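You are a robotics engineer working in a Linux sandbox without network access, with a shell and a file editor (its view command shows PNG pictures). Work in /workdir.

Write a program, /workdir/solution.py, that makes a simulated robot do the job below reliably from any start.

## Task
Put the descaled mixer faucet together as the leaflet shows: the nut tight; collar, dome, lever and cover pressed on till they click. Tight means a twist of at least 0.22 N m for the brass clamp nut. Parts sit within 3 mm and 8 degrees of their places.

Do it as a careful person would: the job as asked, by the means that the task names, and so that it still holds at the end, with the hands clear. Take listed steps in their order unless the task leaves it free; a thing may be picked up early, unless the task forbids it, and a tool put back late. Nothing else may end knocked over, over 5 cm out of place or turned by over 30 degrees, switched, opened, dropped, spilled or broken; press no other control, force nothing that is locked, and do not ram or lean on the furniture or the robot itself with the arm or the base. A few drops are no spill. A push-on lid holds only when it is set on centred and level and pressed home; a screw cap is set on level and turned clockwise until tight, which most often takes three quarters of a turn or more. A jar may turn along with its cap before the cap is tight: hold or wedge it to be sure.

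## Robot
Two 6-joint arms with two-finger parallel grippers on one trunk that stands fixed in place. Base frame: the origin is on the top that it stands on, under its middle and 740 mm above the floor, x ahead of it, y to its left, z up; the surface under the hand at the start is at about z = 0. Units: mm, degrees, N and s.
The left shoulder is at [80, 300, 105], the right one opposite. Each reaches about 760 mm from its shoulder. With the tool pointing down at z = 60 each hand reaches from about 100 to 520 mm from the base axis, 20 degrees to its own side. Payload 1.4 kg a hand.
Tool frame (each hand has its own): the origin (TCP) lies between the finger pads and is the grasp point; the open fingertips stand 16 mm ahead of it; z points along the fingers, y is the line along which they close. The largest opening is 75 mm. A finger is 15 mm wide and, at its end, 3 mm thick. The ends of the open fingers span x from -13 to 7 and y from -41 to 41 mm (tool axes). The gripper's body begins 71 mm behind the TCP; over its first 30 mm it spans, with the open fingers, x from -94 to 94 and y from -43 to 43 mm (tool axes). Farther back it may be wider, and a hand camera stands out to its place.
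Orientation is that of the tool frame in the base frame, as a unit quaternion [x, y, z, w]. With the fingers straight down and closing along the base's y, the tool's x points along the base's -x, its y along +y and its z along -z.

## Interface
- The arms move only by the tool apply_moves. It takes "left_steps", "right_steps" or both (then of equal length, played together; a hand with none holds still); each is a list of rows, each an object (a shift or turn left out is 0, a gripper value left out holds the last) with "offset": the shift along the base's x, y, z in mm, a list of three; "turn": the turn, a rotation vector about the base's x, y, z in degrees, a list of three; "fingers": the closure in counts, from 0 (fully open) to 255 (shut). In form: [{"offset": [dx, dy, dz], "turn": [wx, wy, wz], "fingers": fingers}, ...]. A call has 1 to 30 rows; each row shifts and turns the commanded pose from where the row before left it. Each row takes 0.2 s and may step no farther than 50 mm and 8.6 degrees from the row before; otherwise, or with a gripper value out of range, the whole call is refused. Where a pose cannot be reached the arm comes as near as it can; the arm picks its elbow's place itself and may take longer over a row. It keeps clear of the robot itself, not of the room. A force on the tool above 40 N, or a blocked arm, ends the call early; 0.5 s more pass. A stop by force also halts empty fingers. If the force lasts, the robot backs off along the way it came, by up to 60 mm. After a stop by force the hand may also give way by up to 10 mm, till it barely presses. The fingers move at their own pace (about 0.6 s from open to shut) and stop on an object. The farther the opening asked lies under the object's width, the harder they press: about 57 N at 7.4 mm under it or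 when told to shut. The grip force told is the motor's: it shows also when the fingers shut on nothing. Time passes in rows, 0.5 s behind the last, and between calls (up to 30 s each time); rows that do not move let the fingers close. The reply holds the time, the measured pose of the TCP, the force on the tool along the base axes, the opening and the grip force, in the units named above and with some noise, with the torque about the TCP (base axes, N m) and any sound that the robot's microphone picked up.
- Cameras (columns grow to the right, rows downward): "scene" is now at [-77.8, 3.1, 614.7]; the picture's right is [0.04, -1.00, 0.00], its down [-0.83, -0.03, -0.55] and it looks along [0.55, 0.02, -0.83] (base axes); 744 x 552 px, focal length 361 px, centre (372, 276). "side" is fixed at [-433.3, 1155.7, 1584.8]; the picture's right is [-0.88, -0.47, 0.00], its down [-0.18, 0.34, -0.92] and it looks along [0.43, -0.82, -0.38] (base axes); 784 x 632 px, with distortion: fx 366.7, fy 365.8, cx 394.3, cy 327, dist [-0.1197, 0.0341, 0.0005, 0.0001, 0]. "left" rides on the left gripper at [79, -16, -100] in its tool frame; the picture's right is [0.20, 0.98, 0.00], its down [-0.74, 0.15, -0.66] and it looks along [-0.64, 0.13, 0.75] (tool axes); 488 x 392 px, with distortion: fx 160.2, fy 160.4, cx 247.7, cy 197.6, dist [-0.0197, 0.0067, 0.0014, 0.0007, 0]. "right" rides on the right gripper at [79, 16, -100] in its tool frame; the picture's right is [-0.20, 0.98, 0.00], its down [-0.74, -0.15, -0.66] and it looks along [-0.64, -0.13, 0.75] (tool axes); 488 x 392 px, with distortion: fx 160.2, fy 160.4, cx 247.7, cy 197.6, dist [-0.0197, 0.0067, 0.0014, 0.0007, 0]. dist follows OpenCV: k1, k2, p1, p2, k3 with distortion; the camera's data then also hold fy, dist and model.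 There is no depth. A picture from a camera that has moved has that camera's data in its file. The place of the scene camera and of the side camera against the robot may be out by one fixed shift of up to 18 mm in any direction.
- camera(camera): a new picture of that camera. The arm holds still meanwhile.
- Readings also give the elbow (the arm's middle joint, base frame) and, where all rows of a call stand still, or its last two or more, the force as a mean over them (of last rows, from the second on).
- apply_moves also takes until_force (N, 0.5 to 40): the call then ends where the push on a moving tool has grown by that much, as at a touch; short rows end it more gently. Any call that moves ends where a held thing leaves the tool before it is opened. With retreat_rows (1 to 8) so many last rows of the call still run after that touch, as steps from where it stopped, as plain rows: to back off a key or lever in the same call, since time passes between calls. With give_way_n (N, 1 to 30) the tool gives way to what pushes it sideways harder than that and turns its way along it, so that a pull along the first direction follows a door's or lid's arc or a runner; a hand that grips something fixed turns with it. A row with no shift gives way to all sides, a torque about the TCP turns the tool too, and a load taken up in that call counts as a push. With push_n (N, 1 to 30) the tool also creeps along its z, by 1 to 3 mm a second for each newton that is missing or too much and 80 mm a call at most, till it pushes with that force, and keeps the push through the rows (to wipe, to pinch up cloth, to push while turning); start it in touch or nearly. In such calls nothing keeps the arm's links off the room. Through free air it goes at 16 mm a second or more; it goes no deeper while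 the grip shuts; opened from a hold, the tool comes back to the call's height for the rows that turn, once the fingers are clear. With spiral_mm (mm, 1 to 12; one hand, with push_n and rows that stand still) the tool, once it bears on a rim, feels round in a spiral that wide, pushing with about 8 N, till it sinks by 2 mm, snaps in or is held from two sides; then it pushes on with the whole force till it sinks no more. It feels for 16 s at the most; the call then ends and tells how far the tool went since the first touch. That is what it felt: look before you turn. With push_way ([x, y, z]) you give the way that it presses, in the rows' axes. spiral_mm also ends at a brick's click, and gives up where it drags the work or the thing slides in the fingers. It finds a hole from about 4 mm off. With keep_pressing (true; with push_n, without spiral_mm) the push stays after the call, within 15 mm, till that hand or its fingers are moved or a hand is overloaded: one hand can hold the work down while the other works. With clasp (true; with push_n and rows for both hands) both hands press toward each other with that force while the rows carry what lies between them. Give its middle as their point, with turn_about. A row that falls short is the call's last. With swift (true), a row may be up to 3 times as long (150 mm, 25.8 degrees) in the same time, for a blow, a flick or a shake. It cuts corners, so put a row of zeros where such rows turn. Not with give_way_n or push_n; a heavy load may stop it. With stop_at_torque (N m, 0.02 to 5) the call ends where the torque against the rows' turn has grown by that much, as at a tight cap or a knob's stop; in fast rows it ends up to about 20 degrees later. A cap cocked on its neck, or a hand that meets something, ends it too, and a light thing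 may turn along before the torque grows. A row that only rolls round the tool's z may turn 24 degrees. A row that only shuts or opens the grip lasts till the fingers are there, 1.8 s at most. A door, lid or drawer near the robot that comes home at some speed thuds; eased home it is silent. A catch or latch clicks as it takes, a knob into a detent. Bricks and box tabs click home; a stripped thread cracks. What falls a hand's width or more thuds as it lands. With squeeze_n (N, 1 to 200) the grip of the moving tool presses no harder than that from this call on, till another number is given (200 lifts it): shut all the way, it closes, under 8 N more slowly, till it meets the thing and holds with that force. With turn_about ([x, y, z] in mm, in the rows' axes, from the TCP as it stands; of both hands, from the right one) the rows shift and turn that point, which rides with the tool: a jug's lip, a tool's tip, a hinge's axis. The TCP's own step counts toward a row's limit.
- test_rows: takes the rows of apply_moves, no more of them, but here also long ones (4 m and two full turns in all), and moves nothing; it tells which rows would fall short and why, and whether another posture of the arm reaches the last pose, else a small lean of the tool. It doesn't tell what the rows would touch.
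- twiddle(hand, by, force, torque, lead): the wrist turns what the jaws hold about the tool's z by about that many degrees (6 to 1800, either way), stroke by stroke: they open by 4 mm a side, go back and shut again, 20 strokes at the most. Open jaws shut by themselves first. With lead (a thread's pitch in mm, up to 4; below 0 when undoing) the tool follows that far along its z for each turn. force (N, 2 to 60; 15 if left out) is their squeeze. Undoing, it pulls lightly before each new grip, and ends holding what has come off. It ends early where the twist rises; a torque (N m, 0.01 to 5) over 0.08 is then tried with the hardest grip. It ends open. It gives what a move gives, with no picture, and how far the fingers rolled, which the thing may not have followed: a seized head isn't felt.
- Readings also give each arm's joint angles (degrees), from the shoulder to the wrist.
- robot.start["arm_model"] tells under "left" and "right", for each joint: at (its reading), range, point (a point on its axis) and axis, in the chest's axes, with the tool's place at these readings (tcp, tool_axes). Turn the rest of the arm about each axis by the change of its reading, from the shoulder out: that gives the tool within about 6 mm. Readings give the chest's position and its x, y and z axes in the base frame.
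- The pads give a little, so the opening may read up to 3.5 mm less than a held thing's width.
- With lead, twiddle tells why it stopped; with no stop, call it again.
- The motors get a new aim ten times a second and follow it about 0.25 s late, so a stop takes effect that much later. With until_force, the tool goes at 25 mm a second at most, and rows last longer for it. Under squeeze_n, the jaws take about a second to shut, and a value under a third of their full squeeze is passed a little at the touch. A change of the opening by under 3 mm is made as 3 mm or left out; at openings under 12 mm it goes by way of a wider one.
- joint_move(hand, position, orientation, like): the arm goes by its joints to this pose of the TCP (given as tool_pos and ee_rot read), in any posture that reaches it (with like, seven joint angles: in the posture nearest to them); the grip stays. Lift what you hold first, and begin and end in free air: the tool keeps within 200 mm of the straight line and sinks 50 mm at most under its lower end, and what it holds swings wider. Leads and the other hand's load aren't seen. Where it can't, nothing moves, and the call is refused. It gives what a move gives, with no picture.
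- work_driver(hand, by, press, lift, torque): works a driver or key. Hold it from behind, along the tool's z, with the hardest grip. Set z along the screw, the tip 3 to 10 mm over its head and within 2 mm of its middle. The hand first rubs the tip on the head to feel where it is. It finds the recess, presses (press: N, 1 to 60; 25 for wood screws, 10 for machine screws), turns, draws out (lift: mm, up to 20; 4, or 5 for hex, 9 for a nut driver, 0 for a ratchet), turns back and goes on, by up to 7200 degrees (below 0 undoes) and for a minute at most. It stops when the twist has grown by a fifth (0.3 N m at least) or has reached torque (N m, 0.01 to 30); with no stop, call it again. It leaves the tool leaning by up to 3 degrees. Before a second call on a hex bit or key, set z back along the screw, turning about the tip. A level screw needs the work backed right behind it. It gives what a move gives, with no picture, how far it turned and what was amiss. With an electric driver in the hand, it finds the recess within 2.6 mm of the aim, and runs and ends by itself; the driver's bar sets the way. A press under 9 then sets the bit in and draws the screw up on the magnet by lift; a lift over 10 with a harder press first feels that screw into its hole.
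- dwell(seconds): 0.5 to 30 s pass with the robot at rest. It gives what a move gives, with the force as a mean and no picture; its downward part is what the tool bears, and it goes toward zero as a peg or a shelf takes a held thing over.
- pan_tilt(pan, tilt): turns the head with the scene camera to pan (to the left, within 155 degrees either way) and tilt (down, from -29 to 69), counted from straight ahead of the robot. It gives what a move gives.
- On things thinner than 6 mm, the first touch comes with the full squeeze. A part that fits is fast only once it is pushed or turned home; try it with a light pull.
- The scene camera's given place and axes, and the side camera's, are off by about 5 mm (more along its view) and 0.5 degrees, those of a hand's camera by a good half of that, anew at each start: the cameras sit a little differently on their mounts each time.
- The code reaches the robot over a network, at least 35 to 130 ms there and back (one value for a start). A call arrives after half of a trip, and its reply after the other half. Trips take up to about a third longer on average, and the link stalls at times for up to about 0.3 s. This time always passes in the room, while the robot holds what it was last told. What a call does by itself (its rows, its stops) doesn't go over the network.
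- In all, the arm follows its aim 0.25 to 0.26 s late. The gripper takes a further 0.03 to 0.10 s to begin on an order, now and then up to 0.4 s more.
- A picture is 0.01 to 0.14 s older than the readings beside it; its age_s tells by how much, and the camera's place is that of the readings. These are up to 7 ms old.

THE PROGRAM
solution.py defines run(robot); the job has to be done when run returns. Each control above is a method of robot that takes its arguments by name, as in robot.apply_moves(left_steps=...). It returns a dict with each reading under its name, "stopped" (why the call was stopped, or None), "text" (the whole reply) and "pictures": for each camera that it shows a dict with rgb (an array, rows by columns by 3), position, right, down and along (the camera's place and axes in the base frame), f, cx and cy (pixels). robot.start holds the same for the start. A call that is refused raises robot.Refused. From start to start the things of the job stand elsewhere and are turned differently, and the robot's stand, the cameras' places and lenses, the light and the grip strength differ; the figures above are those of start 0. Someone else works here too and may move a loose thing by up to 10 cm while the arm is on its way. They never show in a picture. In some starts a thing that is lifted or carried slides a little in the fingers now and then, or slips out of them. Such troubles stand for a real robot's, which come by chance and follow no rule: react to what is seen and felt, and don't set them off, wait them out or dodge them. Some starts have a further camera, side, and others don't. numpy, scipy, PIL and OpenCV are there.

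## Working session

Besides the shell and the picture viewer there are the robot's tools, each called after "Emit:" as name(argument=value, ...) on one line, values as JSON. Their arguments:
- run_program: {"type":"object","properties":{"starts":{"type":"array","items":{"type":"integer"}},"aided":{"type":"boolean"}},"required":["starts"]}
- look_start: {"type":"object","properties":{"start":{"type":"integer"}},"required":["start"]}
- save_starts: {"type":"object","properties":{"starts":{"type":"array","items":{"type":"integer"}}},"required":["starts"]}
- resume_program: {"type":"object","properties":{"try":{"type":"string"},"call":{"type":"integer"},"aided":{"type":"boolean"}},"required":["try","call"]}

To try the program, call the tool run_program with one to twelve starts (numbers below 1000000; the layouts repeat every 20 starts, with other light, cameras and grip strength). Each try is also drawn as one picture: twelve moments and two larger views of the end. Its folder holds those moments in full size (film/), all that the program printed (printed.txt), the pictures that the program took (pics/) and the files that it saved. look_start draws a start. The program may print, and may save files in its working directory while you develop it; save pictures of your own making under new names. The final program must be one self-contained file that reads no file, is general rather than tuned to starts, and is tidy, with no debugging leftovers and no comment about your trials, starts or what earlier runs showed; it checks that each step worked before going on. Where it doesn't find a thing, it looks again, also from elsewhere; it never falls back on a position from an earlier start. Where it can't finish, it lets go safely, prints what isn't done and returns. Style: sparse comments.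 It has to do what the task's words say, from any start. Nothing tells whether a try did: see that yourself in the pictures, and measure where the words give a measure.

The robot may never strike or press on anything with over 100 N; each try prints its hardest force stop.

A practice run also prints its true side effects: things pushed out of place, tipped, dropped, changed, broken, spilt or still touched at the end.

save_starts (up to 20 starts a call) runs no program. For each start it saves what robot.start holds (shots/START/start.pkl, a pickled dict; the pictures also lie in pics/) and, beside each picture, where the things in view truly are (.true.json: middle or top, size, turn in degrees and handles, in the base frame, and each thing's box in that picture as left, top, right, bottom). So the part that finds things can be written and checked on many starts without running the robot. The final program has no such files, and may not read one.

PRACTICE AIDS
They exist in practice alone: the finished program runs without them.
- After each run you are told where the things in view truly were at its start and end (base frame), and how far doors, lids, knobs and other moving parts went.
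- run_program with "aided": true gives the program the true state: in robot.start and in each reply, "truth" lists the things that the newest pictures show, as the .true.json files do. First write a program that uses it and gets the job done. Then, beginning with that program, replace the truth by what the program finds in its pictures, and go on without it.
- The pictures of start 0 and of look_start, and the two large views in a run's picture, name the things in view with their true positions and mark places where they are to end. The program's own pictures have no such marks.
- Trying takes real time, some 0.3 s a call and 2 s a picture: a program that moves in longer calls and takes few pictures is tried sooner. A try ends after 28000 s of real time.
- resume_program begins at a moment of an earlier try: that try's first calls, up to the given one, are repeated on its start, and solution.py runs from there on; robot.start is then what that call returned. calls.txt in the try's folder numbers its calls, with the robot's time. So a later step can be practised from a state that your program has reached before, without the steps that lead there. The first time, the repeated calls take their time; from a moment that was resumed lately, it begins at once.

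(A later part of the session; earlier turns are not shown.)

```bash
cd /workdir; cat src/g_job.py
```

```text
# ---------------------------------------------------------------- the job

# Doubts: of a part lying about, of a part just gripped, and of one that may have slid in the grip.
LOOSE = (4, 4, 0.3, 0.1, 0.1, 3)
GRIPPED = (1.2, 0.3, 1.2, 0.5, 1.5, 0.5)
SLID = (4, 0.3, 4, 2, 8, 2)

# The twist in N m, over the joints' friction, at which the nut counts as tight.
TIGHT = 0.35
# Ways onto the faucet: height over the rim, dip, and shift toward the dipped side.
ENTRIES = {
    "over": [(6, 7, 3), (-1.5, 7, 3), (-3.5, 7, -4), (-7, 3, -4), (-12, 0, 0)],
    "hook": [(7, 7, 1.5), (0.5, 7, 1.5), (0.5, 7, -2)],
    "into": [(7, 9, -3), (-0.5, 9, -3), (-1, 9, 6), (-3, 8, 6), (-4.5, 3, 4), (-5, 0, 1)],
    "plain": [(4, 0, 0), (-5, 0, 0)],
}


class Job(Scene):
    def __init__(self, robot):
        super().__init__(robot)
        # The hand at work, its heading and lean at the faucet, and the poses of tool and part at the last grip.
        self.worker, self.heading, self.lean, self.taken = self.arms[0], 0, 0, None

    def standing(self, part):
        return inverse(self.body.pose()) @ part.pose()

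    def off_axis(self, part):
        return np.hypot(*self.standing(part)[:2, 3])

    def on_axis(self, part, held, z, heading, twist=0):
        """The tool pose that has the part, held so, on the faucet's axis with its foot at z."""
        place = self.body.pose() @ upright(z=z, yaw=(part.kind.turn or 0) + twist)
        if part.kind.turn is None:
            place = place @ upright(yaw=heading - heading_of(place @ inverse(held)))
        return place @ inverse(held)

    def target(self, part, z, twist=0):
        return self.on_axis(part, self.worker.palm.T @ part.T, z, self.heading, twist)

    def centred(self, point, z, heading):
        """The tool pose that has this point of the tool on the faucet's axis."""
        return leaning(carry(self.body.pose(), [0, 0, z]), heading, self.lean) @ frame(-point)

    # Choosing how to take a part

    def plan_grasp(self, part):
        """An arm and a grasp that is free where the part lies and leaves room in the joints at the faucet, or None."""
        kind, at, post = part.kind, part.pose(), self.body.pose()[:3, 3]
        least, wanted = {"key": (14, 26), "click": (3, 17)}.get(kind.fix, (3, 10))
        options = []
        for arm, lean, swing in product(self.arms, range(26, 51, 4), range(-100, 101, 10)):
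            reach = np.linalg.norm(at[:2, 3] - arm.links.points[0, :2])
            grasp = part.grasp(arm, arm.radial(at[:3, 3]) + swing, lean)
            hover = self.on_axis(part, inverse(grasp) @ at, kind.hover, arm.radial(post))
            askew = abs(wrap(heading_of(hover) - arm.radial(post)))
            if reach < 620 and askew < (40 if kind.fix == "key" else 70) and (room := arm.room(hover)) > least:
                cost = lean + abs(swing) / 6 + askew / 4 + reach / 8 + 1.5 * max(0, wanted - room)
                if kind.name == "spout":
                    # Seen along its pipe, it would hide the post.
                    cost += max(0, 25 - abs(wrap(heading_of(grasp) - bearing(-at[:3, 0])))) / 1.5
                options.append((cost, arm, grasp, raised(hover, kind.seat - kind.hover)))
        for _, arm, grasp, seated in sorted(options, key=lambda option: option[0]):
            if (self.graspable(arm, part, grasp) and self.clear(arm, seated, part.gape, 4, self.faucet(), [self.other(arm)])
                    and arm.would_reach([raised(grasp, 60), grasp])):
                return arm, grasp
        return None

    def graspable(self, arm, part, grasp):
        for dz, opening in product((0, 15), (part.kind.width, part.gape)):
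            fingers = carry(inverse(part.pose()) @ raised(grasp, dz), arm.bulk(opening)[0])
            if any(piece.holds(fingers, 2.5).any() for piece in part.shape if isinstance(piece, Hull)):
                return False
        return arm.room(grasp, raised(grasp, 60)) > 5 and all(
            self.clear(arm, raised(grasp, dz), part.gape, 4, [part, *self.ground], [self.other(arm)]) for dz in (0, 20, 40, 60))

    def turn_on_tray(self, part):
        """Turns a part where it stands, so that a grasp will suit the faucet."""
        point, post = part.pose()[:3, 3], self.body.pose()[:3, 3]
        arm = self.arms[int(point[1] > 0)]
        wanted = wrap(part.kind.turn - bearing(self.standing(part)[:3, 0]) - arm.radial(post) + arm.radial(point))
        for share, middle in product((1, 0.8, 0.6, 0.4), sorted(range(-90, 91, 15), key=abs)):
            headings = arm.radial(point) + middle + share * wanted * np.linspace(-0.5, 0.5, 7)
            arc = [part.grasp(arm, heading, 6) for heading in headings]
            if all(self.graspable(arm, part, pose) for pose in arc) and arm.would_reach([raised(arc[0], 60), *arc]):
                self.take(arm, part, arc[0])
                arm.move(*[raised(part.grasp(arm, heading, 6), 5) for heading in headings], step=10)
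                return self.set_down(arm, part, raised(arm.pose(), point[2] - part.pose()[2, 3]))
        raise Setback(f"the {part.name} can't be turned")

    def choose_grasp(self, part):
        plan = self.plan_grasp(part)
        if not plan:
            for arm in self.arms:
                self.withdraw(arm)
            plan = self.plan_grasp(part)
        for _ in range(3):
            if not plan and part.kind.turn is not None:
                self.turn_on_tray(part)
                plan = self.plan_grasp(part)
        if not plan:
            raise Setback(f"no grasp suits the {part.name}")
        return plan

    def watch(self, z):
        """Posts the idle hand where its camera sees the faucet across the working hand's view."""
        arm, post = self.other(self.worker), self.body.pose()[:3, 3]
        for across, lean in product((85, 100, 70, 115), (36, 44, 52)):
            facing = self.heading - arm.sign * across
            pose = leaning(carry(upright(*post, facing), [-150, 0, z + 45]), facing, lean)
            if apart(pose, arm.pose())[0] < 25:
                return
            if arm.room(pose) > 4 and self.clear(arm, pose, 75, 18, absent=[self.worker]) and arm.would_reach([pose]):
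                with suppress(Setback):
                    return self.travel(arm, pose)
        self.withdraw(arm)

    def see_both(self):
        shots = [self.look(arm, [self.body]) for arm in (self.worker, self.other(self.worker))]
        if not any(shot.met[self.body] for shot in shots):
            raise Setback("the faucet is out of sight")
        return shots

    # Taking a part

    def take(self, arm, part, grasp):
        """Closes in on the part under the hand's camera and grips it."""
        kind, inner = part.kind, inverse(part.pose()) @ grasp
        self.worker = arm
        self.travel(arm, raised(grasp, 60))
        part.put(None, part.pose(), LOOSE)
        for height, within in ((16, 2), (0, 0.8)):
            expected = part.pose()
            shot = self.look(arm, [self.trays[kind.tray]])
            met = self.locate(shot, part, expected[:2, 3], 110)
            note("approach", part, [shot], met=met)
            if height and not met or max(apart(expected, part.pose())) > 12 or abs(expected - part.pose())[2, 3] > 3:
                part.present = met > 0
                raise Setback(f"the {part.name} is not where it was")
            arm.grip(part.gape)
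            arm.settle(raised(part.pose() @ inner, height), within)
        arm.grip(0, kind.squeeze)
        note("gripped", part, opening=arm.opening)
        if not part.fills(arm.opening):
            part.present = False
            raise Setback(f"the grip missed the {part.name}")
        self.taken, held = (arm.pose(), part.pose()), inverse(arm.pose()) @ part.pose()
        held[1, 3] -= carry(held, [0, 0, kind.hold])[1] + arm.sign * kind.aside
        arm.palm.put(arm.tool, arm.pose() @ frame(PAD), GRIPPED)
        part.put(arm.palm, arm.pose() @ held, (0, 0, 0, 0, 0, 2))

    def lay(self, part, z):
        """Takes the part to lie loose at this height under where it was."""
        at = part.pose()
        part.put(None, upright(*at[:2, 3], z, bearing(at[:3, 0])), LOOSE)
        part.shape, part.astray = part.kind.shape(GREY), True

    def set_down(self, arm, part, pose):
        arm.move(raised(pose, -1), step=4, free=False)
        arm.grip(part.gape)
        self.lay(part, self.taken[1][2, 3])
        arm.move(raised(arm.pose(), 60))
        arm.grip(75)

    def in_hand(self, part, shots, floor):
        """Fits the held part, which may have slid or swung in the grip. Gives the share met."""
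        arm, before = self.worker, self.world.save()
        guesses = [arm.palm.pose() @ nudge([0, 0, shift, 0, pitch, 0]) for shift, pitch in product((0, 5), (-9, 0, 9))]
        met = self.world.match(shots, [part], floor, guesses, mover=arm.palm, anew=SLID, sure=0.3)
        if met < part.kind.shows:
            self.world.restore(before)
            swings = product(range(-72, 73, 6), (0,) if part.kind.turn is None else (-14, -7, 0, 7, 14))
            poses = [arm.palm.pose() @ nudge([0, 0, 0, 0, pitch, 0]) @ part.T @ upright(yaw=yaw) for pitch, yaw in swings]
            shifts = lattice(-18, 18, 0, 0, -18, 18, 2) @ arm.pose()[:3, :3].T
            guesses += [pose @ inverse(part.T) for pose in shots[0].best(part.shape, poses, shifts, 4)]
            met = self.world.match(shots, [part], floor, guesses, mover=arm.palm, anew=SLID, sure=0.33)
        return met

    def check_grip(self, part, shots, must_show):
        met = self.in_hand(part, shots, 0.3 if must_show else 0.22)
        note("lifted" if must_show else "align", part, shots, met=met, opening=self.worker.opening)
        slid, swung = apart(self.worker.palm.T, frame(PAD))
        if must_show and not met or slid > 8 or swung > 14 or not part.fills(self.worker.opening):
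            raise Setback(f"the {part.name} slid in the grip")

    def pick(self, part):
        arm, grasp = self.choose_grasp(part)
        outward = arm.radial(self.body.pose()[:3, 3])
        entry = self.on_axis(part, inverse(grasp) @ part.pose(), part.kind.meets, outward)
        self.worker, self.heading, self.lean = arm, heading_of(entry), 180 - tilt(entry)
        note("plan", part, arm=arm.side, heading=heading_of(grasp), lean=self.lean, post=self.heading, room=arm.room(entry))
        self.watch(part.kind.meets)
        self.take(arm, part, grasp)
        arm.move(raised(arm.pose(), 15), raised(arm.pose(), 60), step=12)
        part.shape = part.kind.shape()
        self.check_grip(part, [self.look(arm, [])], True)

    # Starting a part on the faucet

    def align(self, part):
        for gap in (9, 6):
            self.watch(part.kind.meets)
            self.check_grip(part, self.see_both(), False)
            if self.off_axis(part) > 4:
                self.worker.settle(self.target(part, max(self.standing(part)[2, 3], part.kind.meets + gap)), 2)
            self.worker.settle(self.target(part, part.kind.meets + gap), 0.6, 4)

    def tipped(self, part, dz, angle, shift):
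        """The tool pose with the part over its place, one side dipped and shifted that way."""
        z = part.kind.meets + dz
        level, foot = self.target(part, z), carry(self.body.pose(), [0, 0, z])
        ahead = unit(level[:3, 2] * [1, 1, 0])
        side = {"hook": -self.worker.sign * level[:3, 1], "into": ahead}.get(part.kind.entry, -ahead)
        return frame(foot + shift * side, rot(angle * np.cross(UP, side))) @ frame(-foot) @ level

    def engage(self, part, aside):
        """Dips one edge past the rim, draws it against the wall there, and levels the part going down."""
        arm, offset = self.worker, frame(rot([0, 0, self.heading]) @ [*aside, 0])
        way = [offset @ self.tipped(part, *pose) for pose in ENTRIES[part.kind.entry]]
        if not arm.would_reach(way):
            self.withdraw(self.other(arm))
        arm.settle(way[0], 0.8, 3)
        arm.move(*way[1:], step=2, free=False)

    def lower(self, part, z, twist=0):
        """Takes the part along the axis to this height."""
        start = self.standing(part)[2, 3]
        heights = np.linspace(start, z, int(abs(start - z) / 10) + 2)[1:]
        self.worker.move(*[self.target(part, height, twist) for height in heights], step=3, free=False)

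    def entered(self, part):
        at = self.standing(part)
        return self.off_axis(part) < 6 and tilt(at) < 8 and part.kind.meets - at[2, 3] > (6 if part.kind.fix == "key" else 3)

    def seen_to_enter(self, part):
        shot = self.look(self.worker, [self.body])
        met = self.in_hand(part, [shot], 0.3)
        note("depth", part, [shot], met=met, opening=self.worker.opening)
        return self.entered(part)

    def sinks(self, part):
        """Eases the engaged part in. Gives the twist at which it went, or None."""
        kind, first = part.kind, ENTRIES[part.kind.entry][-1][0]
        tries = [(dz, 0) for dz in range(first, -14, -4)] + [(-11, twist) for twist in (4, -4, 8, -8) if kind.fix == "key"]
        for dz, twist in tries:
            if (dz, twist) != tries[0]:
                self.lower(part, kind.meets + dz, twist)
            if self.seen_to_enter(part):
                return twist
            if tilt(self.standing(part)) > 8 or self.off_axis(part) > 1.8:
                break
        return None

    def start(self, part):
        """Starts the part; where it stays on the rim, it is lifted and aimed anew. Gives its twist."""
        for aside in ((0, 0), (0, 0), (0, 0), (1.5, 0), (-1.5, 0), (0, 1.2), (0, -1.2)):
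            self.align(part)
            self.engage(part, aside)
            twist = 0 if part.kind.fix == "drop" else self.sinks(part)
            if twist is not None:
                return twist
            note("BLOCKED", part)
            self.worker.move(raised(self.worker.pose(), 12), step=4, free=False)
            if self.seen_to_enter(part):
                return 0
        raise Setback(f"the {part.name} does not go on")

    def press(self, part, point):
        """Presses the part down; one that clicks, ever harder until it does."""
        arm = self.worker
        for force in (5, 12, 18, 24, 30, 34) if part.kind.fix == "click" else (5,):
            if not arm.heard:
                arm.push(point, force)
                note("pressed", n=force, z=arm.pose()[2, 3], force=arm.force[2], limit=arm.links.margin(arm.command))
        arm.push(point, 0)
        part.fast |= arm.heard > 0

    def rise(self, part):
        arm, kind = self.worker, part.kind
        arm.move(raised(arm.pose(), max(kind.meets + kind.hold + 30 - arm.pose()[2, 3], 5)), step=10, free=False)
        arm.grip(75)

    def place(self, part):
        """Takes the part to sit in its place on the faucet."""
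        seat = upright(z=part.kind.seat, yaw=bearing(self.standing(part)[:3, 0]))
        part.put(self.body, self.body.pose() @ seat, (0.5, 0.5, 2, 0.5, 0.5, 3))
        part.shape = part.kind.shape()

    def release(self, part):
        self.worker.grip(part.gape)
        self.place(part)
        self.rise(part)

    def mount(self, part):
        kind = part.kind
        self.pick(part)
        self.travel(self.worker, self.target(part, kind.hover))
        checkpoint(self, f"{self.parts.index(part)}a")
        self.worker.heard = 0
        twist = self.start(part)
        if kind.fix == "slide":
            self.lower(part, kind.seat + 8)
        elif kind.fix not in ("drop", "screw"):
            self.lower(part, kind.seat - 2, twist)
            self.press(part, carry(part.pose(), [0, 0, kind.hold]))
        self.release(part)

    # Making it fast

    def tamp(self, part, heading):
        """Presses the part home with the fingertips."""
        arm, kind = self.worker, part.kind
        above = self.centred(TIP, kind.meets + kind.top + 8, heading)
        self.travel(arm, raised(above, 12))
        arm.grip(kind.straddle)
        self.see_both()
        arm.settle(above, 0.6, 4)
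        arm.move(self.centred(TIP, kind.seat + kind.top, heading), step=3, free=False)
        note("tamped", tip=carry(inverse(self.body.pose()) @ arm.pose(), TIP))
        self.press(part, carry(arm.pose(), TIP))
        arm.move(self.centred(TIP, kind.meets + kind.top + 8, heading), step=8, free=False)
        self.rise(part)

    def around(self, part, heading, dz=0):
        return self.centred(PAD, part.kind.seat + part.kind.hold + 2 + dz, heading)

    def farthest(self, part, step):
        """How far the hand can swing round the nut in this direction."""
        arm, headings = self.worker, [self.heading]
        for heading in self.heading + step * np.arange(1, 30):
            pose = self.around(part, heading, -2)
            if arm.room(pose, raised(pose, 30)) < 4 or not self.clear(arm, pose, 75, 4, self.faucet()):
                break
            headings.append(heading)
        while len(headings) > 1 and not arm.would_reach([self.around(part, heading, -2) for heading in headings[::-3][::-1]]):
            headings.pop()
        return headings[-1]

    def screw_down(self, part):
        """Turns the nut clockwise in strokes about the post until it is tight."""
        arm, idle = self.worker, []
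        self.withdraw(self.other(arm))
        self.travel(arm, self.around(part, self.heading, 45))
        arm.move(self.around(part, self.heading), step=10)
        first, last = self.farthest(part, 5), self.farthest(part, -5) + 10
        for _ in range(int(2500 / max(first - last, 20))):
            arm.move(*[self.around(part, heading) for heading in np.linspace(heading_of(arm.pose()), first, 9)[1:]], step=16)
            self.body.doubt((0.5, 0.5, 0, 0, 0, 1))
            shot = self.look(arm, [self.body])
            note("regrip", part, [shot], span=[first, last], idle=idle[-1] if idle else 0)
            arm.settle(self.around(part, first), 1.5)
            arm.grip(0)
            if not part.fills(arm.opening):
                raise Setback("the grip missed the nut")
            part.fast = self.stroke(part, last, idle)
            arm.grip(75)
            if part.fast:
                break
        arm.move(*[self.around(part, heading) for heading in np.linspace(heading_of(arm.pose()), self.heading, 5)[1:]], step=16)
        self.rise(part)

    def stroke(self, part, last, idle):
        """One stroke. Where the twist rises over that of the idle strokes, small steps tell whether the nut is tight."""
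        arm = self.worker
        for _ in range(6):
            friction, start = np.median(idle or [0.15]), heading_of(arm.pose())
            if start < last + 4:
                break
            arc = [self.around(part, heading, -1.5) for heading in np.linspace(start, last, 9)[1:]]
            if arm.move(*arc, step=7, free=False, stop_at_torque=TIGHT) and arm.moment[2] < friction + 0.15:
                idle.append(arm.moment[2])
                break
            start = heading_of(arm.pose())
            for k in range(1, 8):
                arm.move(self.around(part, start - 1.5 * k, -1.5), free=False)
                note("feel", heading=start - 1.5 * k, at=heading_of(arm.pose()), m=arm.moment[2] / 10)
                if arm.moment[2] > friction + TIGHT:
                    arm.push(arm.pose()[:3, 3], 0)
                    return True
                if k > 3 and arm.moment[2] < friction + 0.1:
                    break
        return False

    def seated(self, part):
        """Looks whether the part sits in its place."""
        kind = part.kind
        self.place(part)
        self.body.doubt((2, 2, 0, 0, 0, 3) if kind.fix == "screw" else (1, 1, 0, 0, 0, 0.5))
        self.watch(kind.meets)
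        shots = self.see_both()
        met, at = self.world.match(shots, [part], 0.8 * kind.shows), self.standing(part)
        note("released", part, shots, met=met, heard=self.worker.heard)
        return met and at[2, 3] < kind.seat + 2.5 and (kind.turn is None or abs(wrap(bearing(at[:3, 0]) - kind.turn)) < 7)

    def secure(self, part):
        for swing in (0, 25, -25, None):
            if (part.fast or part.kind.fix not in ("click", "screw")) and self.seated(part):
                return
            if swing is None:
                raise Unseated(f"the {part.name} does not seat")
            if part.kind.fix == "screw":
                self.screw_down(part)
            else:
                self.tamp(part, self.heading + swing)

    # When a step goes wrong

    def put_back(self, part):
        """Sets the held part down where it was taken, as level as the hand can."""
        arm, (gripped, lay) = self.worker, self.taken
        if self.off_axis(part) < 60:
            arm.move(raised(arm.pose(), max(part.kind.hover - self.standing(part)[2, 3], 5)), step=6, free=False)
        level = lay @ inverse(arm.palm.T @ part.T)
        pose = next((pose for pose in (level, blend(level, gripped, 0.5))
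                     if arm.room(pose) > 3 and self.clear(arm, pose, part.gape, 2, self.ground)), gripped)
        self.travel(arm, raised(pose, 50))
        arm.settle(raised(pose, 25), 2)
        self.set_down(arm, part, pose)

    def free_hand(self, part):
        arm = self.worker
        if self.held(arm) and part.fills(arm.opening):
            return self.release(part) if self.entered(part) else self.put_back(part)
        if self.held(arm):
            if self.off_axis(part) < 15:
                self.place(part)
            else:
                self.lay(part, part.kind.lies)
                part.present = False
        arm.grip(max(part.gape, arm.opening))
        arm.move(raised(arm.pose(), np.clip(240 - arm.pose()[2, 3], 5, 60)), step=10, free=False)
        arm.grip(75)

    def seek(self, part):
        """Looks for a part that has gone missing, first near by."""
        self.lay(part, part.kind.lies)
        last, part.present = part.pose()[:2, 3], False
        try:
            self.find([part], last, 150, 1)
        except Setback:
            self.find([part], last, 300)

    def recover(self, part, trouble):
        self.free_hand(part)
        part.astray = True
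        if not part.present:
            self.seek(part)
        elif isinstance(trouble, Unseated):
            try:
                self.seek(part)
            except Setback:
                self.place(part)

    def install(self, part):
        trouble = None
        for _ in range(7):
            try:
                if trouble or not part.present:
                    self.recover(part, trouble)
                if part.parent is None:
                    self.mount(part)
                self.secure(part)
                part.done = True
                return
            except Setback as setback:
                trouble = setback
                note("SETBACK " + str(setback))
        raise trouble

    def work(self):
        failures = (Setback, self.robot.Refused)
        try:
            self.survey()
            checkpoint(self, "s")
            for part in self.parts:
                self.install(part)
                checkpoint(self, self.parts.index(part))
            print("The faucet is put together.")
        except failures as trouble:
            left = [part for part in self.parts if not part.done]
            print(f"Stopped: {trouble}. Not done: {', '.join(part.name for part in left)}.")
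            for _ in range(2):
                with suppress(*failures):
                    self.free_hand(left[0])
        for arm in self.arms:
            with suppress(*failures):
                self.withdraw(arm)


def run(robot):
    Job(robot).work()
```

```bash
cd /workdir; cat src/a_geometry.py src/b_shapes.py src/c_parts.py
```

```text
"""Assembles the mixer faucet with two arms, guided by the hand cameras.

One Kalman filter holds the poses of all parts and the errors of both arms. Each picture
updates it by fitting the outlines of the parts. Units: mm, degrees, N.
"""
import re
from collections.abc import Callable
from contextlib import suppress
from dataclasses import dataclass, replace
from itertools import product

import cv2
import numpy as np
from scipy.linalg import block_diag
from scipy.spatial import ConvexHull
from scipy.spatial.transform import Rotation

UP = np.array([0.0, 0.0, 1.0])


class Setback(Exception):
    """A step did not work out."""


class Unseated(Setback):
    """A part that was put on the faucet is not seen to hold in its place."""


# ---------------------------------------------------------------- geometry

def unit(v):
    return v / np.maximum(np.linalg.norm(v, axis=-1, keepdims=True), 1e-9)


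def rot(degrees):
    return cv2.Rodrigues(np.radians(np.asarray(degrees, float)))[0]


def rotvec(R):
    return np.degrees(Rotation.from_matrix(R).as_rotvec())


def frame(p=(0, 0, 0), R=np.eye(3)):
    T = np.eye(4)
    T[:3, :3], T[:3, 3] = R, p
    return T


def upright(x=0, y=0, z=0, yaw=0):
    return frame([x, y, z], rot([0, 0, yaw]))


def leaning(p, heading, lean):
    """Tool pose at p with the fingers down, leaning toward the heading."""
    return frame(p, rot([0, 0, heading]) @ rot([0, -lean, 0]) @ np.diag([-1.0, 1.0, -1.0]))


def nudge(x):
    return frame(x[:3], rot(x[3:6]))


def inverse(T):
    return frame(-T[:3, :3].T @ T[:3, 3], T[:3, :3].T)


def carry(T, points):
    return np.asarray(points, float) @ T[:3, :3].T + T[:3, 3]


def wrap(angle):
    return (angle + 180) % 360 - 180


def bearing(v):
    return np.degrees(np.arctan2(v[1], v[0]))


def tilt(T):
    return np.degrees(np.arccos(np.clip(T[2, 2], -1, 1)))


def apart(A, B):
    return np.linalg.norm(A[:3, 3] - B[:3, 3]), np.linalg.norm(rotvec(A[:3, :3] @ B[:3, :3].T))


def heading_of(tool):
    return wrap(bearing(tool[:3, 1]) - 90)


def raised(T, dz):
    return frame([0, 0, dz]) @ T


def blend(A, B, k):
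    return frame(A[:3, 3] + k * (B[:3, 3] - A[:3, 3]), rot(k * rotvec(B[:3, :3] @ A[:3, :3].T)) @ A[:3, :3])


# ---------------------------------------------------------------- shapes

# Colour weights under which a thing is brighter than what lies around it.
ANY = (0, 0, 0)
PALE = (-0.2, 0, 1.0)
DARK = (-0.5, -0.5, 0)
GREY = (-0.8, 0, 1.0)
BLUE = (-0.6, 0, 0.6)
RED = (0.7, -0.9, -0.3)
BRASS = (0.5, 0, -1.3)
BRONZE = (0.7, -0.9, -0.9)
YELLOW = (-0.9, 1.9, -1.0)
ORANGE = (1.3, -1.9, 0)


def edge_set(points, tangents, outward, look):
    return np.hstack([np.broadcast_to(a, points.shape) for a in (points, tangents, outward, look)])


def segment(a, b, outward, look, spacing=2.5):
    a, b = np.asarray(a, float), np.asarray(b, float)
    count = max(1, round(np.linalg.norm(b - a) / spacing))
    return edge_set(a + (np.arange(count)[:, None] + 0.5) / count * (b - a), unit(b - a), outward, look)


NO_EDGES = np.zeros((0, 12))


def edges_of(shape, eye):
    """A shape is a list of pieces. Each shows edges to an eye; the solid ones also hide and hold points."""
    return np.vstack([np.pad(piece.edges(eye), ((0, 0), (0, 1)), constant_values=k) for k, piece in enumerate(shape)])


class Line:
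    solid = False

    def __init__(self, a, b, outward, look, spacing=2.5):
        self.set = segment(a, b, outward, look, spacing)

    def edges(self, eye):
        return self.set


class Rim:
    """A level circle. A negative radius marks the edge of a hole."""
    solid = False

    def __init__(self, r, z, look, arc="all", at=(0, 0)):
        a = np.linspace(0, 2 * np.pi, int(np.clip(2.2 * abs(r), 10, 56)), endpoint=False)
        self.r, self.arc, self.radial = abs(r), arc, np.stack([np.cos(a), np.sin(a), 0 * a], 1)
        self.set = edge_set(abs(r) * self.radial + [*at, z], np.cross(UP, self.radial), np.sign(r) * self.radial, look)

    def edges(self, eye):
        near = self.radial[:, :2] @ eye[:2] > self.r
        return self.set if self.arc == "all" else self.set[near == (self.arc == "near")]


class Tube:
    """An upright tube that may taper to r_top; with a look, its two flanks count as edges."""
    solid = True

    def __init__(self, bore, r, z0, z1, look=None, r_top=None):
        self.bore, self.r, self.z0, self.z1, self.look, self.r_top = bore, r, z0, z1, look, r_top or r

    def edges(self, eye):
        slope = (self.r_top - self.r) / (self.z1 - self.z0)
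        cosine = (self.r + slope * (eye[2] - self.z0)) / max(np.linalg.norm(eye[:2]), 1e-6)
        if self.look is None or abs(cosine) >= 1:
            return NO_EDGES
        angles = np.arctan2(eye[1], eye[0]) + np.arccos(cosine) * np.array([1, -1])
        radials = np.stack([np.cos(angles), np.sin(angles), 0 * angles], 1)
        return np.vstack([segment(self.r * e + self.z0 * UP, self.r_top * e + self.z1 * UP, e, self.look) for e in radials])

    def hides(self, eye, points):
        d = points - eye
        levels = (np.array([[self.z0 + 0.3], [self.z1 - 0.3]]) - eye[2]) / (d[:, 2] + 1e-9)
        first, last = np.maximum(levels.min(0), 0), np.minimum(levels.max(0), 1)
        slope = (self.r_top - self.r) / (self.z1 - self.z0)
        t = first + np.linspace(0, 1, 9)[:, None] * (last - first)
        nearest = np.clip(-(d[:, :2] @ eye[:2]) / ((d[:, :2] ** 2).sum(1) + 1e-9), first, np.maximum(first, last))
        along = eye + np.vstack([t, nearest])[..., None] * d
        r = np.hypot(along[..., 0], along[..., 1])
        within = (r < self.r + slope * (along[..., 2] - self.z0) - 0.3).any(0)
        return (first < last) & within & (r.max(0) > self.bore + 0.3 * np.sign(self.bore))

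    def holds(self, points, margin):
        level = (points[:, 2] > self.z0 - margin) & (points[:, 2] < self.z1 + margin)
        return level & (np.hypot(points[:, 0], points[:, 1]) < max(self.r, self.r_top) + margin)


class Hull:
    """A convex solid; with a look, its silhouette above the level floor counts as edges."""
    solid = True

    def __init__(self, corners, look=None, spacing=2.5, floor=-np.inf, swell=-0.3):
        hull = ConvexHull(corners)
        self.corners, self.planes, self.swell, self.sets = hull.points, hull.equations, swell, []
        for face, others in enumerate(hull.neighbors):
            for k, other in enumerate(others):
                a, b = hull.points[np.delete(hull.simplices[face], k)]
                normals = self.planes[[face, other], :3]
                if look is not None and face < other and normals[0] @ normals[1] < 0.9999 and max(a[2], b[2]) > floor:
                    self.sets.append((face, other, segment(a, b, unit(normals.sum(0)), look, spacing)))

    def edges(self, eye):
        seen = self.planes @ [*eye, 1] > 0
        return np.vstack([NO_EDGES] + [edges for a, b, edges in self.sets if seen[a] != seen[b]])

    def hides(self, eye, points):
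        height = self.planes @ [*eye, 1] - self.swell
        rate = (points - eye) @ self.planes[:, :3].T + 1e-12
        t = -height / rate
        return np.where(rate < 0, t, 0).max(1).clip(0) < np.where(rate > 0, t, 1).min(1).clip(max=1)

    def holds(self, points, margin):
        return (points @ self.planes[:, :3].T + self.planes[:, 3] < margin).all(1)


def box(x0, x1, y0, y1, z0, z1):
    return [(x, y, z) for x in (x0, x1) for y in (y0, y1) for z in (z0, z1)]


def bevelled(x0, x1, y0, y1, z0, z1, bevel):
    inward = bevel * np.array([1, -1])
    return [corner for k in range(3) for corner in box(*np.ravel([[x0, x1], [y0, y1], [z0, z1]] + np.outer(np.arange(3) != k, inward)))]


def rounded(width, depth, radius, z0, z1):
    a = np.radians(np.arange(4)[:, None] * 90 + [0, 30, 60, 90])
    centres = np.array([[1, 1], [-1, 1], [-1, -1], [1, -1]]) * [width / 2 - radius, depth / 2 - radius]
    outline = (centres[:, None] + radius * np.stack([np.cos(a), np.sin(a)], -1)).reshape(-1, 2)
    return [(x, y, z) for x, y in outline for z in (z0, z1)]


def pipe(start, end, r, look=None):
    """A round bar between two points (x, z)."""
    ends = np.array([[x, 0.0, z] for x, z in (start, end)])
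    a = np.linspace(0, 2 * np.pi, 16, endpoint=False)[:, None]
    ring = r * (np.cos(a) * np.cross(unit(ends[1] - ends[0]), [0, 1, 0]) + np.sin(a) * [0, 1, 0])
    return Hull((ends[:, None] + ring).reshape(-1, 3), look, 4)


def lattice(x0, x1, y0, y1, z0, z1, pitch=14):
    spans = [np.linspace(a, b, int(np.ceil(abs(b - a) / pitch)) + 1) for a, b in ((x0, x1), (y0, y1), (z0, z1))]
    return np.stack(np.meshgrid(*spans), -1).reshape(-1, 3)


def annulus(bore, r, height, look):
    return [Rim(r, height, look, "far"), Rim(r, 0, look, "near"), Rim(-bore, height, look, "near"),
            Rim(-bore, 0, look, "far"), Tube(bore, r, 0, height, look)]


# ---------------------------------------------------------------- the faucet
# Each part's frame lies at the middle of its foot, with x toward its slot, rib, nozzle or handle.
# The level faces of chrome look grey on a tray; elsewhere they may mirror anything.

TRAY, SLAB = 4, 52.2
RIB = lattice(19.8, 19.8, -2.5, 2.5, 8, 35.5, 4)


def body_shape(_=None):
    slot = [Line((19.9, s * 5.1, 127), (19.9, s * 5.1, 157), (0, -s, 0), (0.6, 0.4, 0)) for s in (1, -1)]
    return slot + [Hull(box(-70, 70, -100, 100, 35, SLAB), GREY, 7, floor=40), Hull(box(-68, 68, -98, 98, 0, 35)),
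                   Tube(0, 27.9, 52, 76), Rim(27.9, 75.7, ANY), Tube(0, 20.5, 76, 125, BRASS),
                   Tube(18, 20.5, 125, 158.5, BRASS), Rim(20.2, 158.7, BRASS, "far"), Rim(-18, 159, ANY)]


def glide_shape(level=ANY):
    return annulus(22.1, 26.5, 5, PALE if level == GREY else ANY)


def seal_shape(_=None):
    return annulus(22.1, 26.5, 5, DARK)


def spout_shape(level=ANY):
    return [Tube(21.5, 26.5, 2, 39.7, ANY), Rim(26.5, 39.6, level), Rim(-21.3, 39.6, level), Rim(26.5, 2, ANY, "near"),
            pipe((26, 22), (44, 22), 10, ANY), pipe((44, 22), (128, 52), 10, ANY), pipe((128, 52), (158, 62), 11),
            pipe((156, 32), (156, 64), 12)]


def collar_shape(level=ANY):
    return [Tube(21.5, 27.5, 0, 12, ANY), Rim(27.5, 12, level), Rim(-21.2, 12, level), Rim(27.5, 0, ANY, "near")]


def cartridge_shape(_=None):
    return [Tube(0, 17.3, 0, 7.7), Tube(0, 17.3, 7.7, 37, BLUE), Rim(17.3, 7.7, BLUE, "near"), Rim(17.3, 0, PALE, "near"),
            Rim(17.1, 36.9, BLUE, "far"), Tube(0, 12.3, 37, 50.2, BLUE), Rim(12.1, 50.1, BLUE, "far"),
            Hull(box(-4.2, 4.2, -4.2, 4.2, 50, 72.8), (-0.2, 0, 0.7), floor=51), Hull(box(16.8, 20.4, -4.4, 4.4, 2, 36), RED)]


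def nut_shape(_=None):
    return [Tube(13.2, 24, 0, 19.4, BRONZE), Rim(24, 0, BRONZE, "near"), Rim(23.8, 19.4, BRONZE, "far"),
            Tube(13.2, 18, 19.4, 28), Rim(-13.2, 28.1, ANY)]


def dome_shape(level=ANY):
    return [Tube(18, 27.5, 0, 21, ANY), Tube(18, 27.7, 21, 33.8, ANY, 21.2), Rim(21.2, 33.8, level, "far"),
            Rim(-18, 34, level), Rim(27.6, 21, level, "near"), Rim(27.5, 0, ANY, "near")]


def lever_shape(level=ANY):
    return [Tube(0, 19, 0, 23.2, ANY), Tube(0, 19, 23.2, 26.2, None, 16), Rim(16, 26.2, level, "far"), Rim(19, 0, ANY, "near"),
            Rim(19, 23.2, level, "near"), Tube(0, 3.8, 26.2, 32, DARK), Hull(bevelled(17, 85, -7.9, 7.9, 16, 25.9, 1.6), level),
            Rim(2.5, 26.1, RED, at=(26, -3.6)), Rim(2.5, 26.1, BLUE, at=(26, 3.6))]


def cover_shape(_=None):
    return [Tube(0, 10.9, 0, 9.8, DARK), Rim(10.8, 9.8, DARK, "far"), Rim(10.9, 0, DARK, "near")]


def tray_shape(look):
    return [Hull(rounded(270, 240, 18, 10.9, 11), look, 9, swell=-1)]


@dataclass(frozen=True)
class Kind:
    name: str
    shape: Callable
    tray: str
    entry: str                # its way over the rim
    fix: str                  # how it is made fast
    seat: float               # height of its foot at the end
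    width: float              # between the pads
    hold: float               # height of the pads over its foot
    top: float                # height of its upper face
    shows: float              # the least share of its outline that counts as seen
    straddle: float = 44.5    # the opening at which the fingertips stand on that face
    meets: float = 159        # height of its foot where it first meets the faucet
    hover: float = 173        # height of its foot clear over the faucet
    lies: float = TRAY        # height of its foot on the tray
    aside: float = 0          # from its axis to the pads
    squeeze: float = 200
    turn: float = None        # its direction from the faucet's front, if that matters
    prop: tuple = None        # the block that props it on the tray


GLIDE = Kind("white glide ring", glide_shape, "yellow", "plain", "slide", 75.3, 53, 2.5, 5, 0.6, lies=12, squeeze=8)
SEAL = Kind("black seal ring", seal_shape, "yellow", "hook", "drop", 80.3, 4.8, 6, 5, 0.6, lies=12, squeeze=15, aside=24.3)
STEPS = [
    GLIDE,
    SEAL,
    Kind("spout", spout_shape, "orange", "over", "rest", 85.3, 53, 19, 39.7, 0.38, turn=-55, prop=(136, 176, -20, 20, 0, 30)),
    replace(SEAL, seat=125.3),
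    replace(GLIDE, seat=130.3),
    Kind("collar", collar_shape, "yellow", "over", "click", 136, 55, 10, 12, 0.42),
    Kind("cartridge", cartridge_shape, "yellow", "into", "key", 127.7, 24.6, 46.5, 50.2, 0.42, 15, squeeze=30, turn=0),
    Kind("nut", nut_shape, "yellow", "plain", "screw", 149, 48, 13, 28, 0.5, hover=211),
    Kind("dome", dome_shape, "orange", "over", "click", 148, 55, 11.5, 34, 0.38, 36, 168.4, 211),
    Kind("lever", lever_shape, "orange", "plain", "click", 183, 38, 11.5, 26.2, 0.38, 19, 200.3, 214,
         turn=0, prop=(66, 84, -12, 12, 0, 16)),
    Kind("cover", cover_shape, "orange", "plain", "click", 209.2, 22, 7.5, 9.8, 0.6, 12, 215, 230),
]

# Cross-sections of a finger in the tool frame: z, x from, x to, thickness.
FINGERTIP = [(14.5, -5.15, 5.7, 2.8), (-4, -20.9, 6.2, 5.85)]
FINGER = [(15.5, -4.5, 5.7, 2.5), (-4, -21, 6.2, 6), (-52, -60, 10, 25), (-71, -72, 12, 20)]
PAD, TIP = np.array([0.0, 0.0, 10.0]), np.array([5.0, 0.0, 15.5])


def finger(sections, y, **options):
    return Hull([(x, y + np.sign(y) * d, z) for z, x0, x1, depth in sections for x in (x0, x1) for d in (0, depth)], **options)
```

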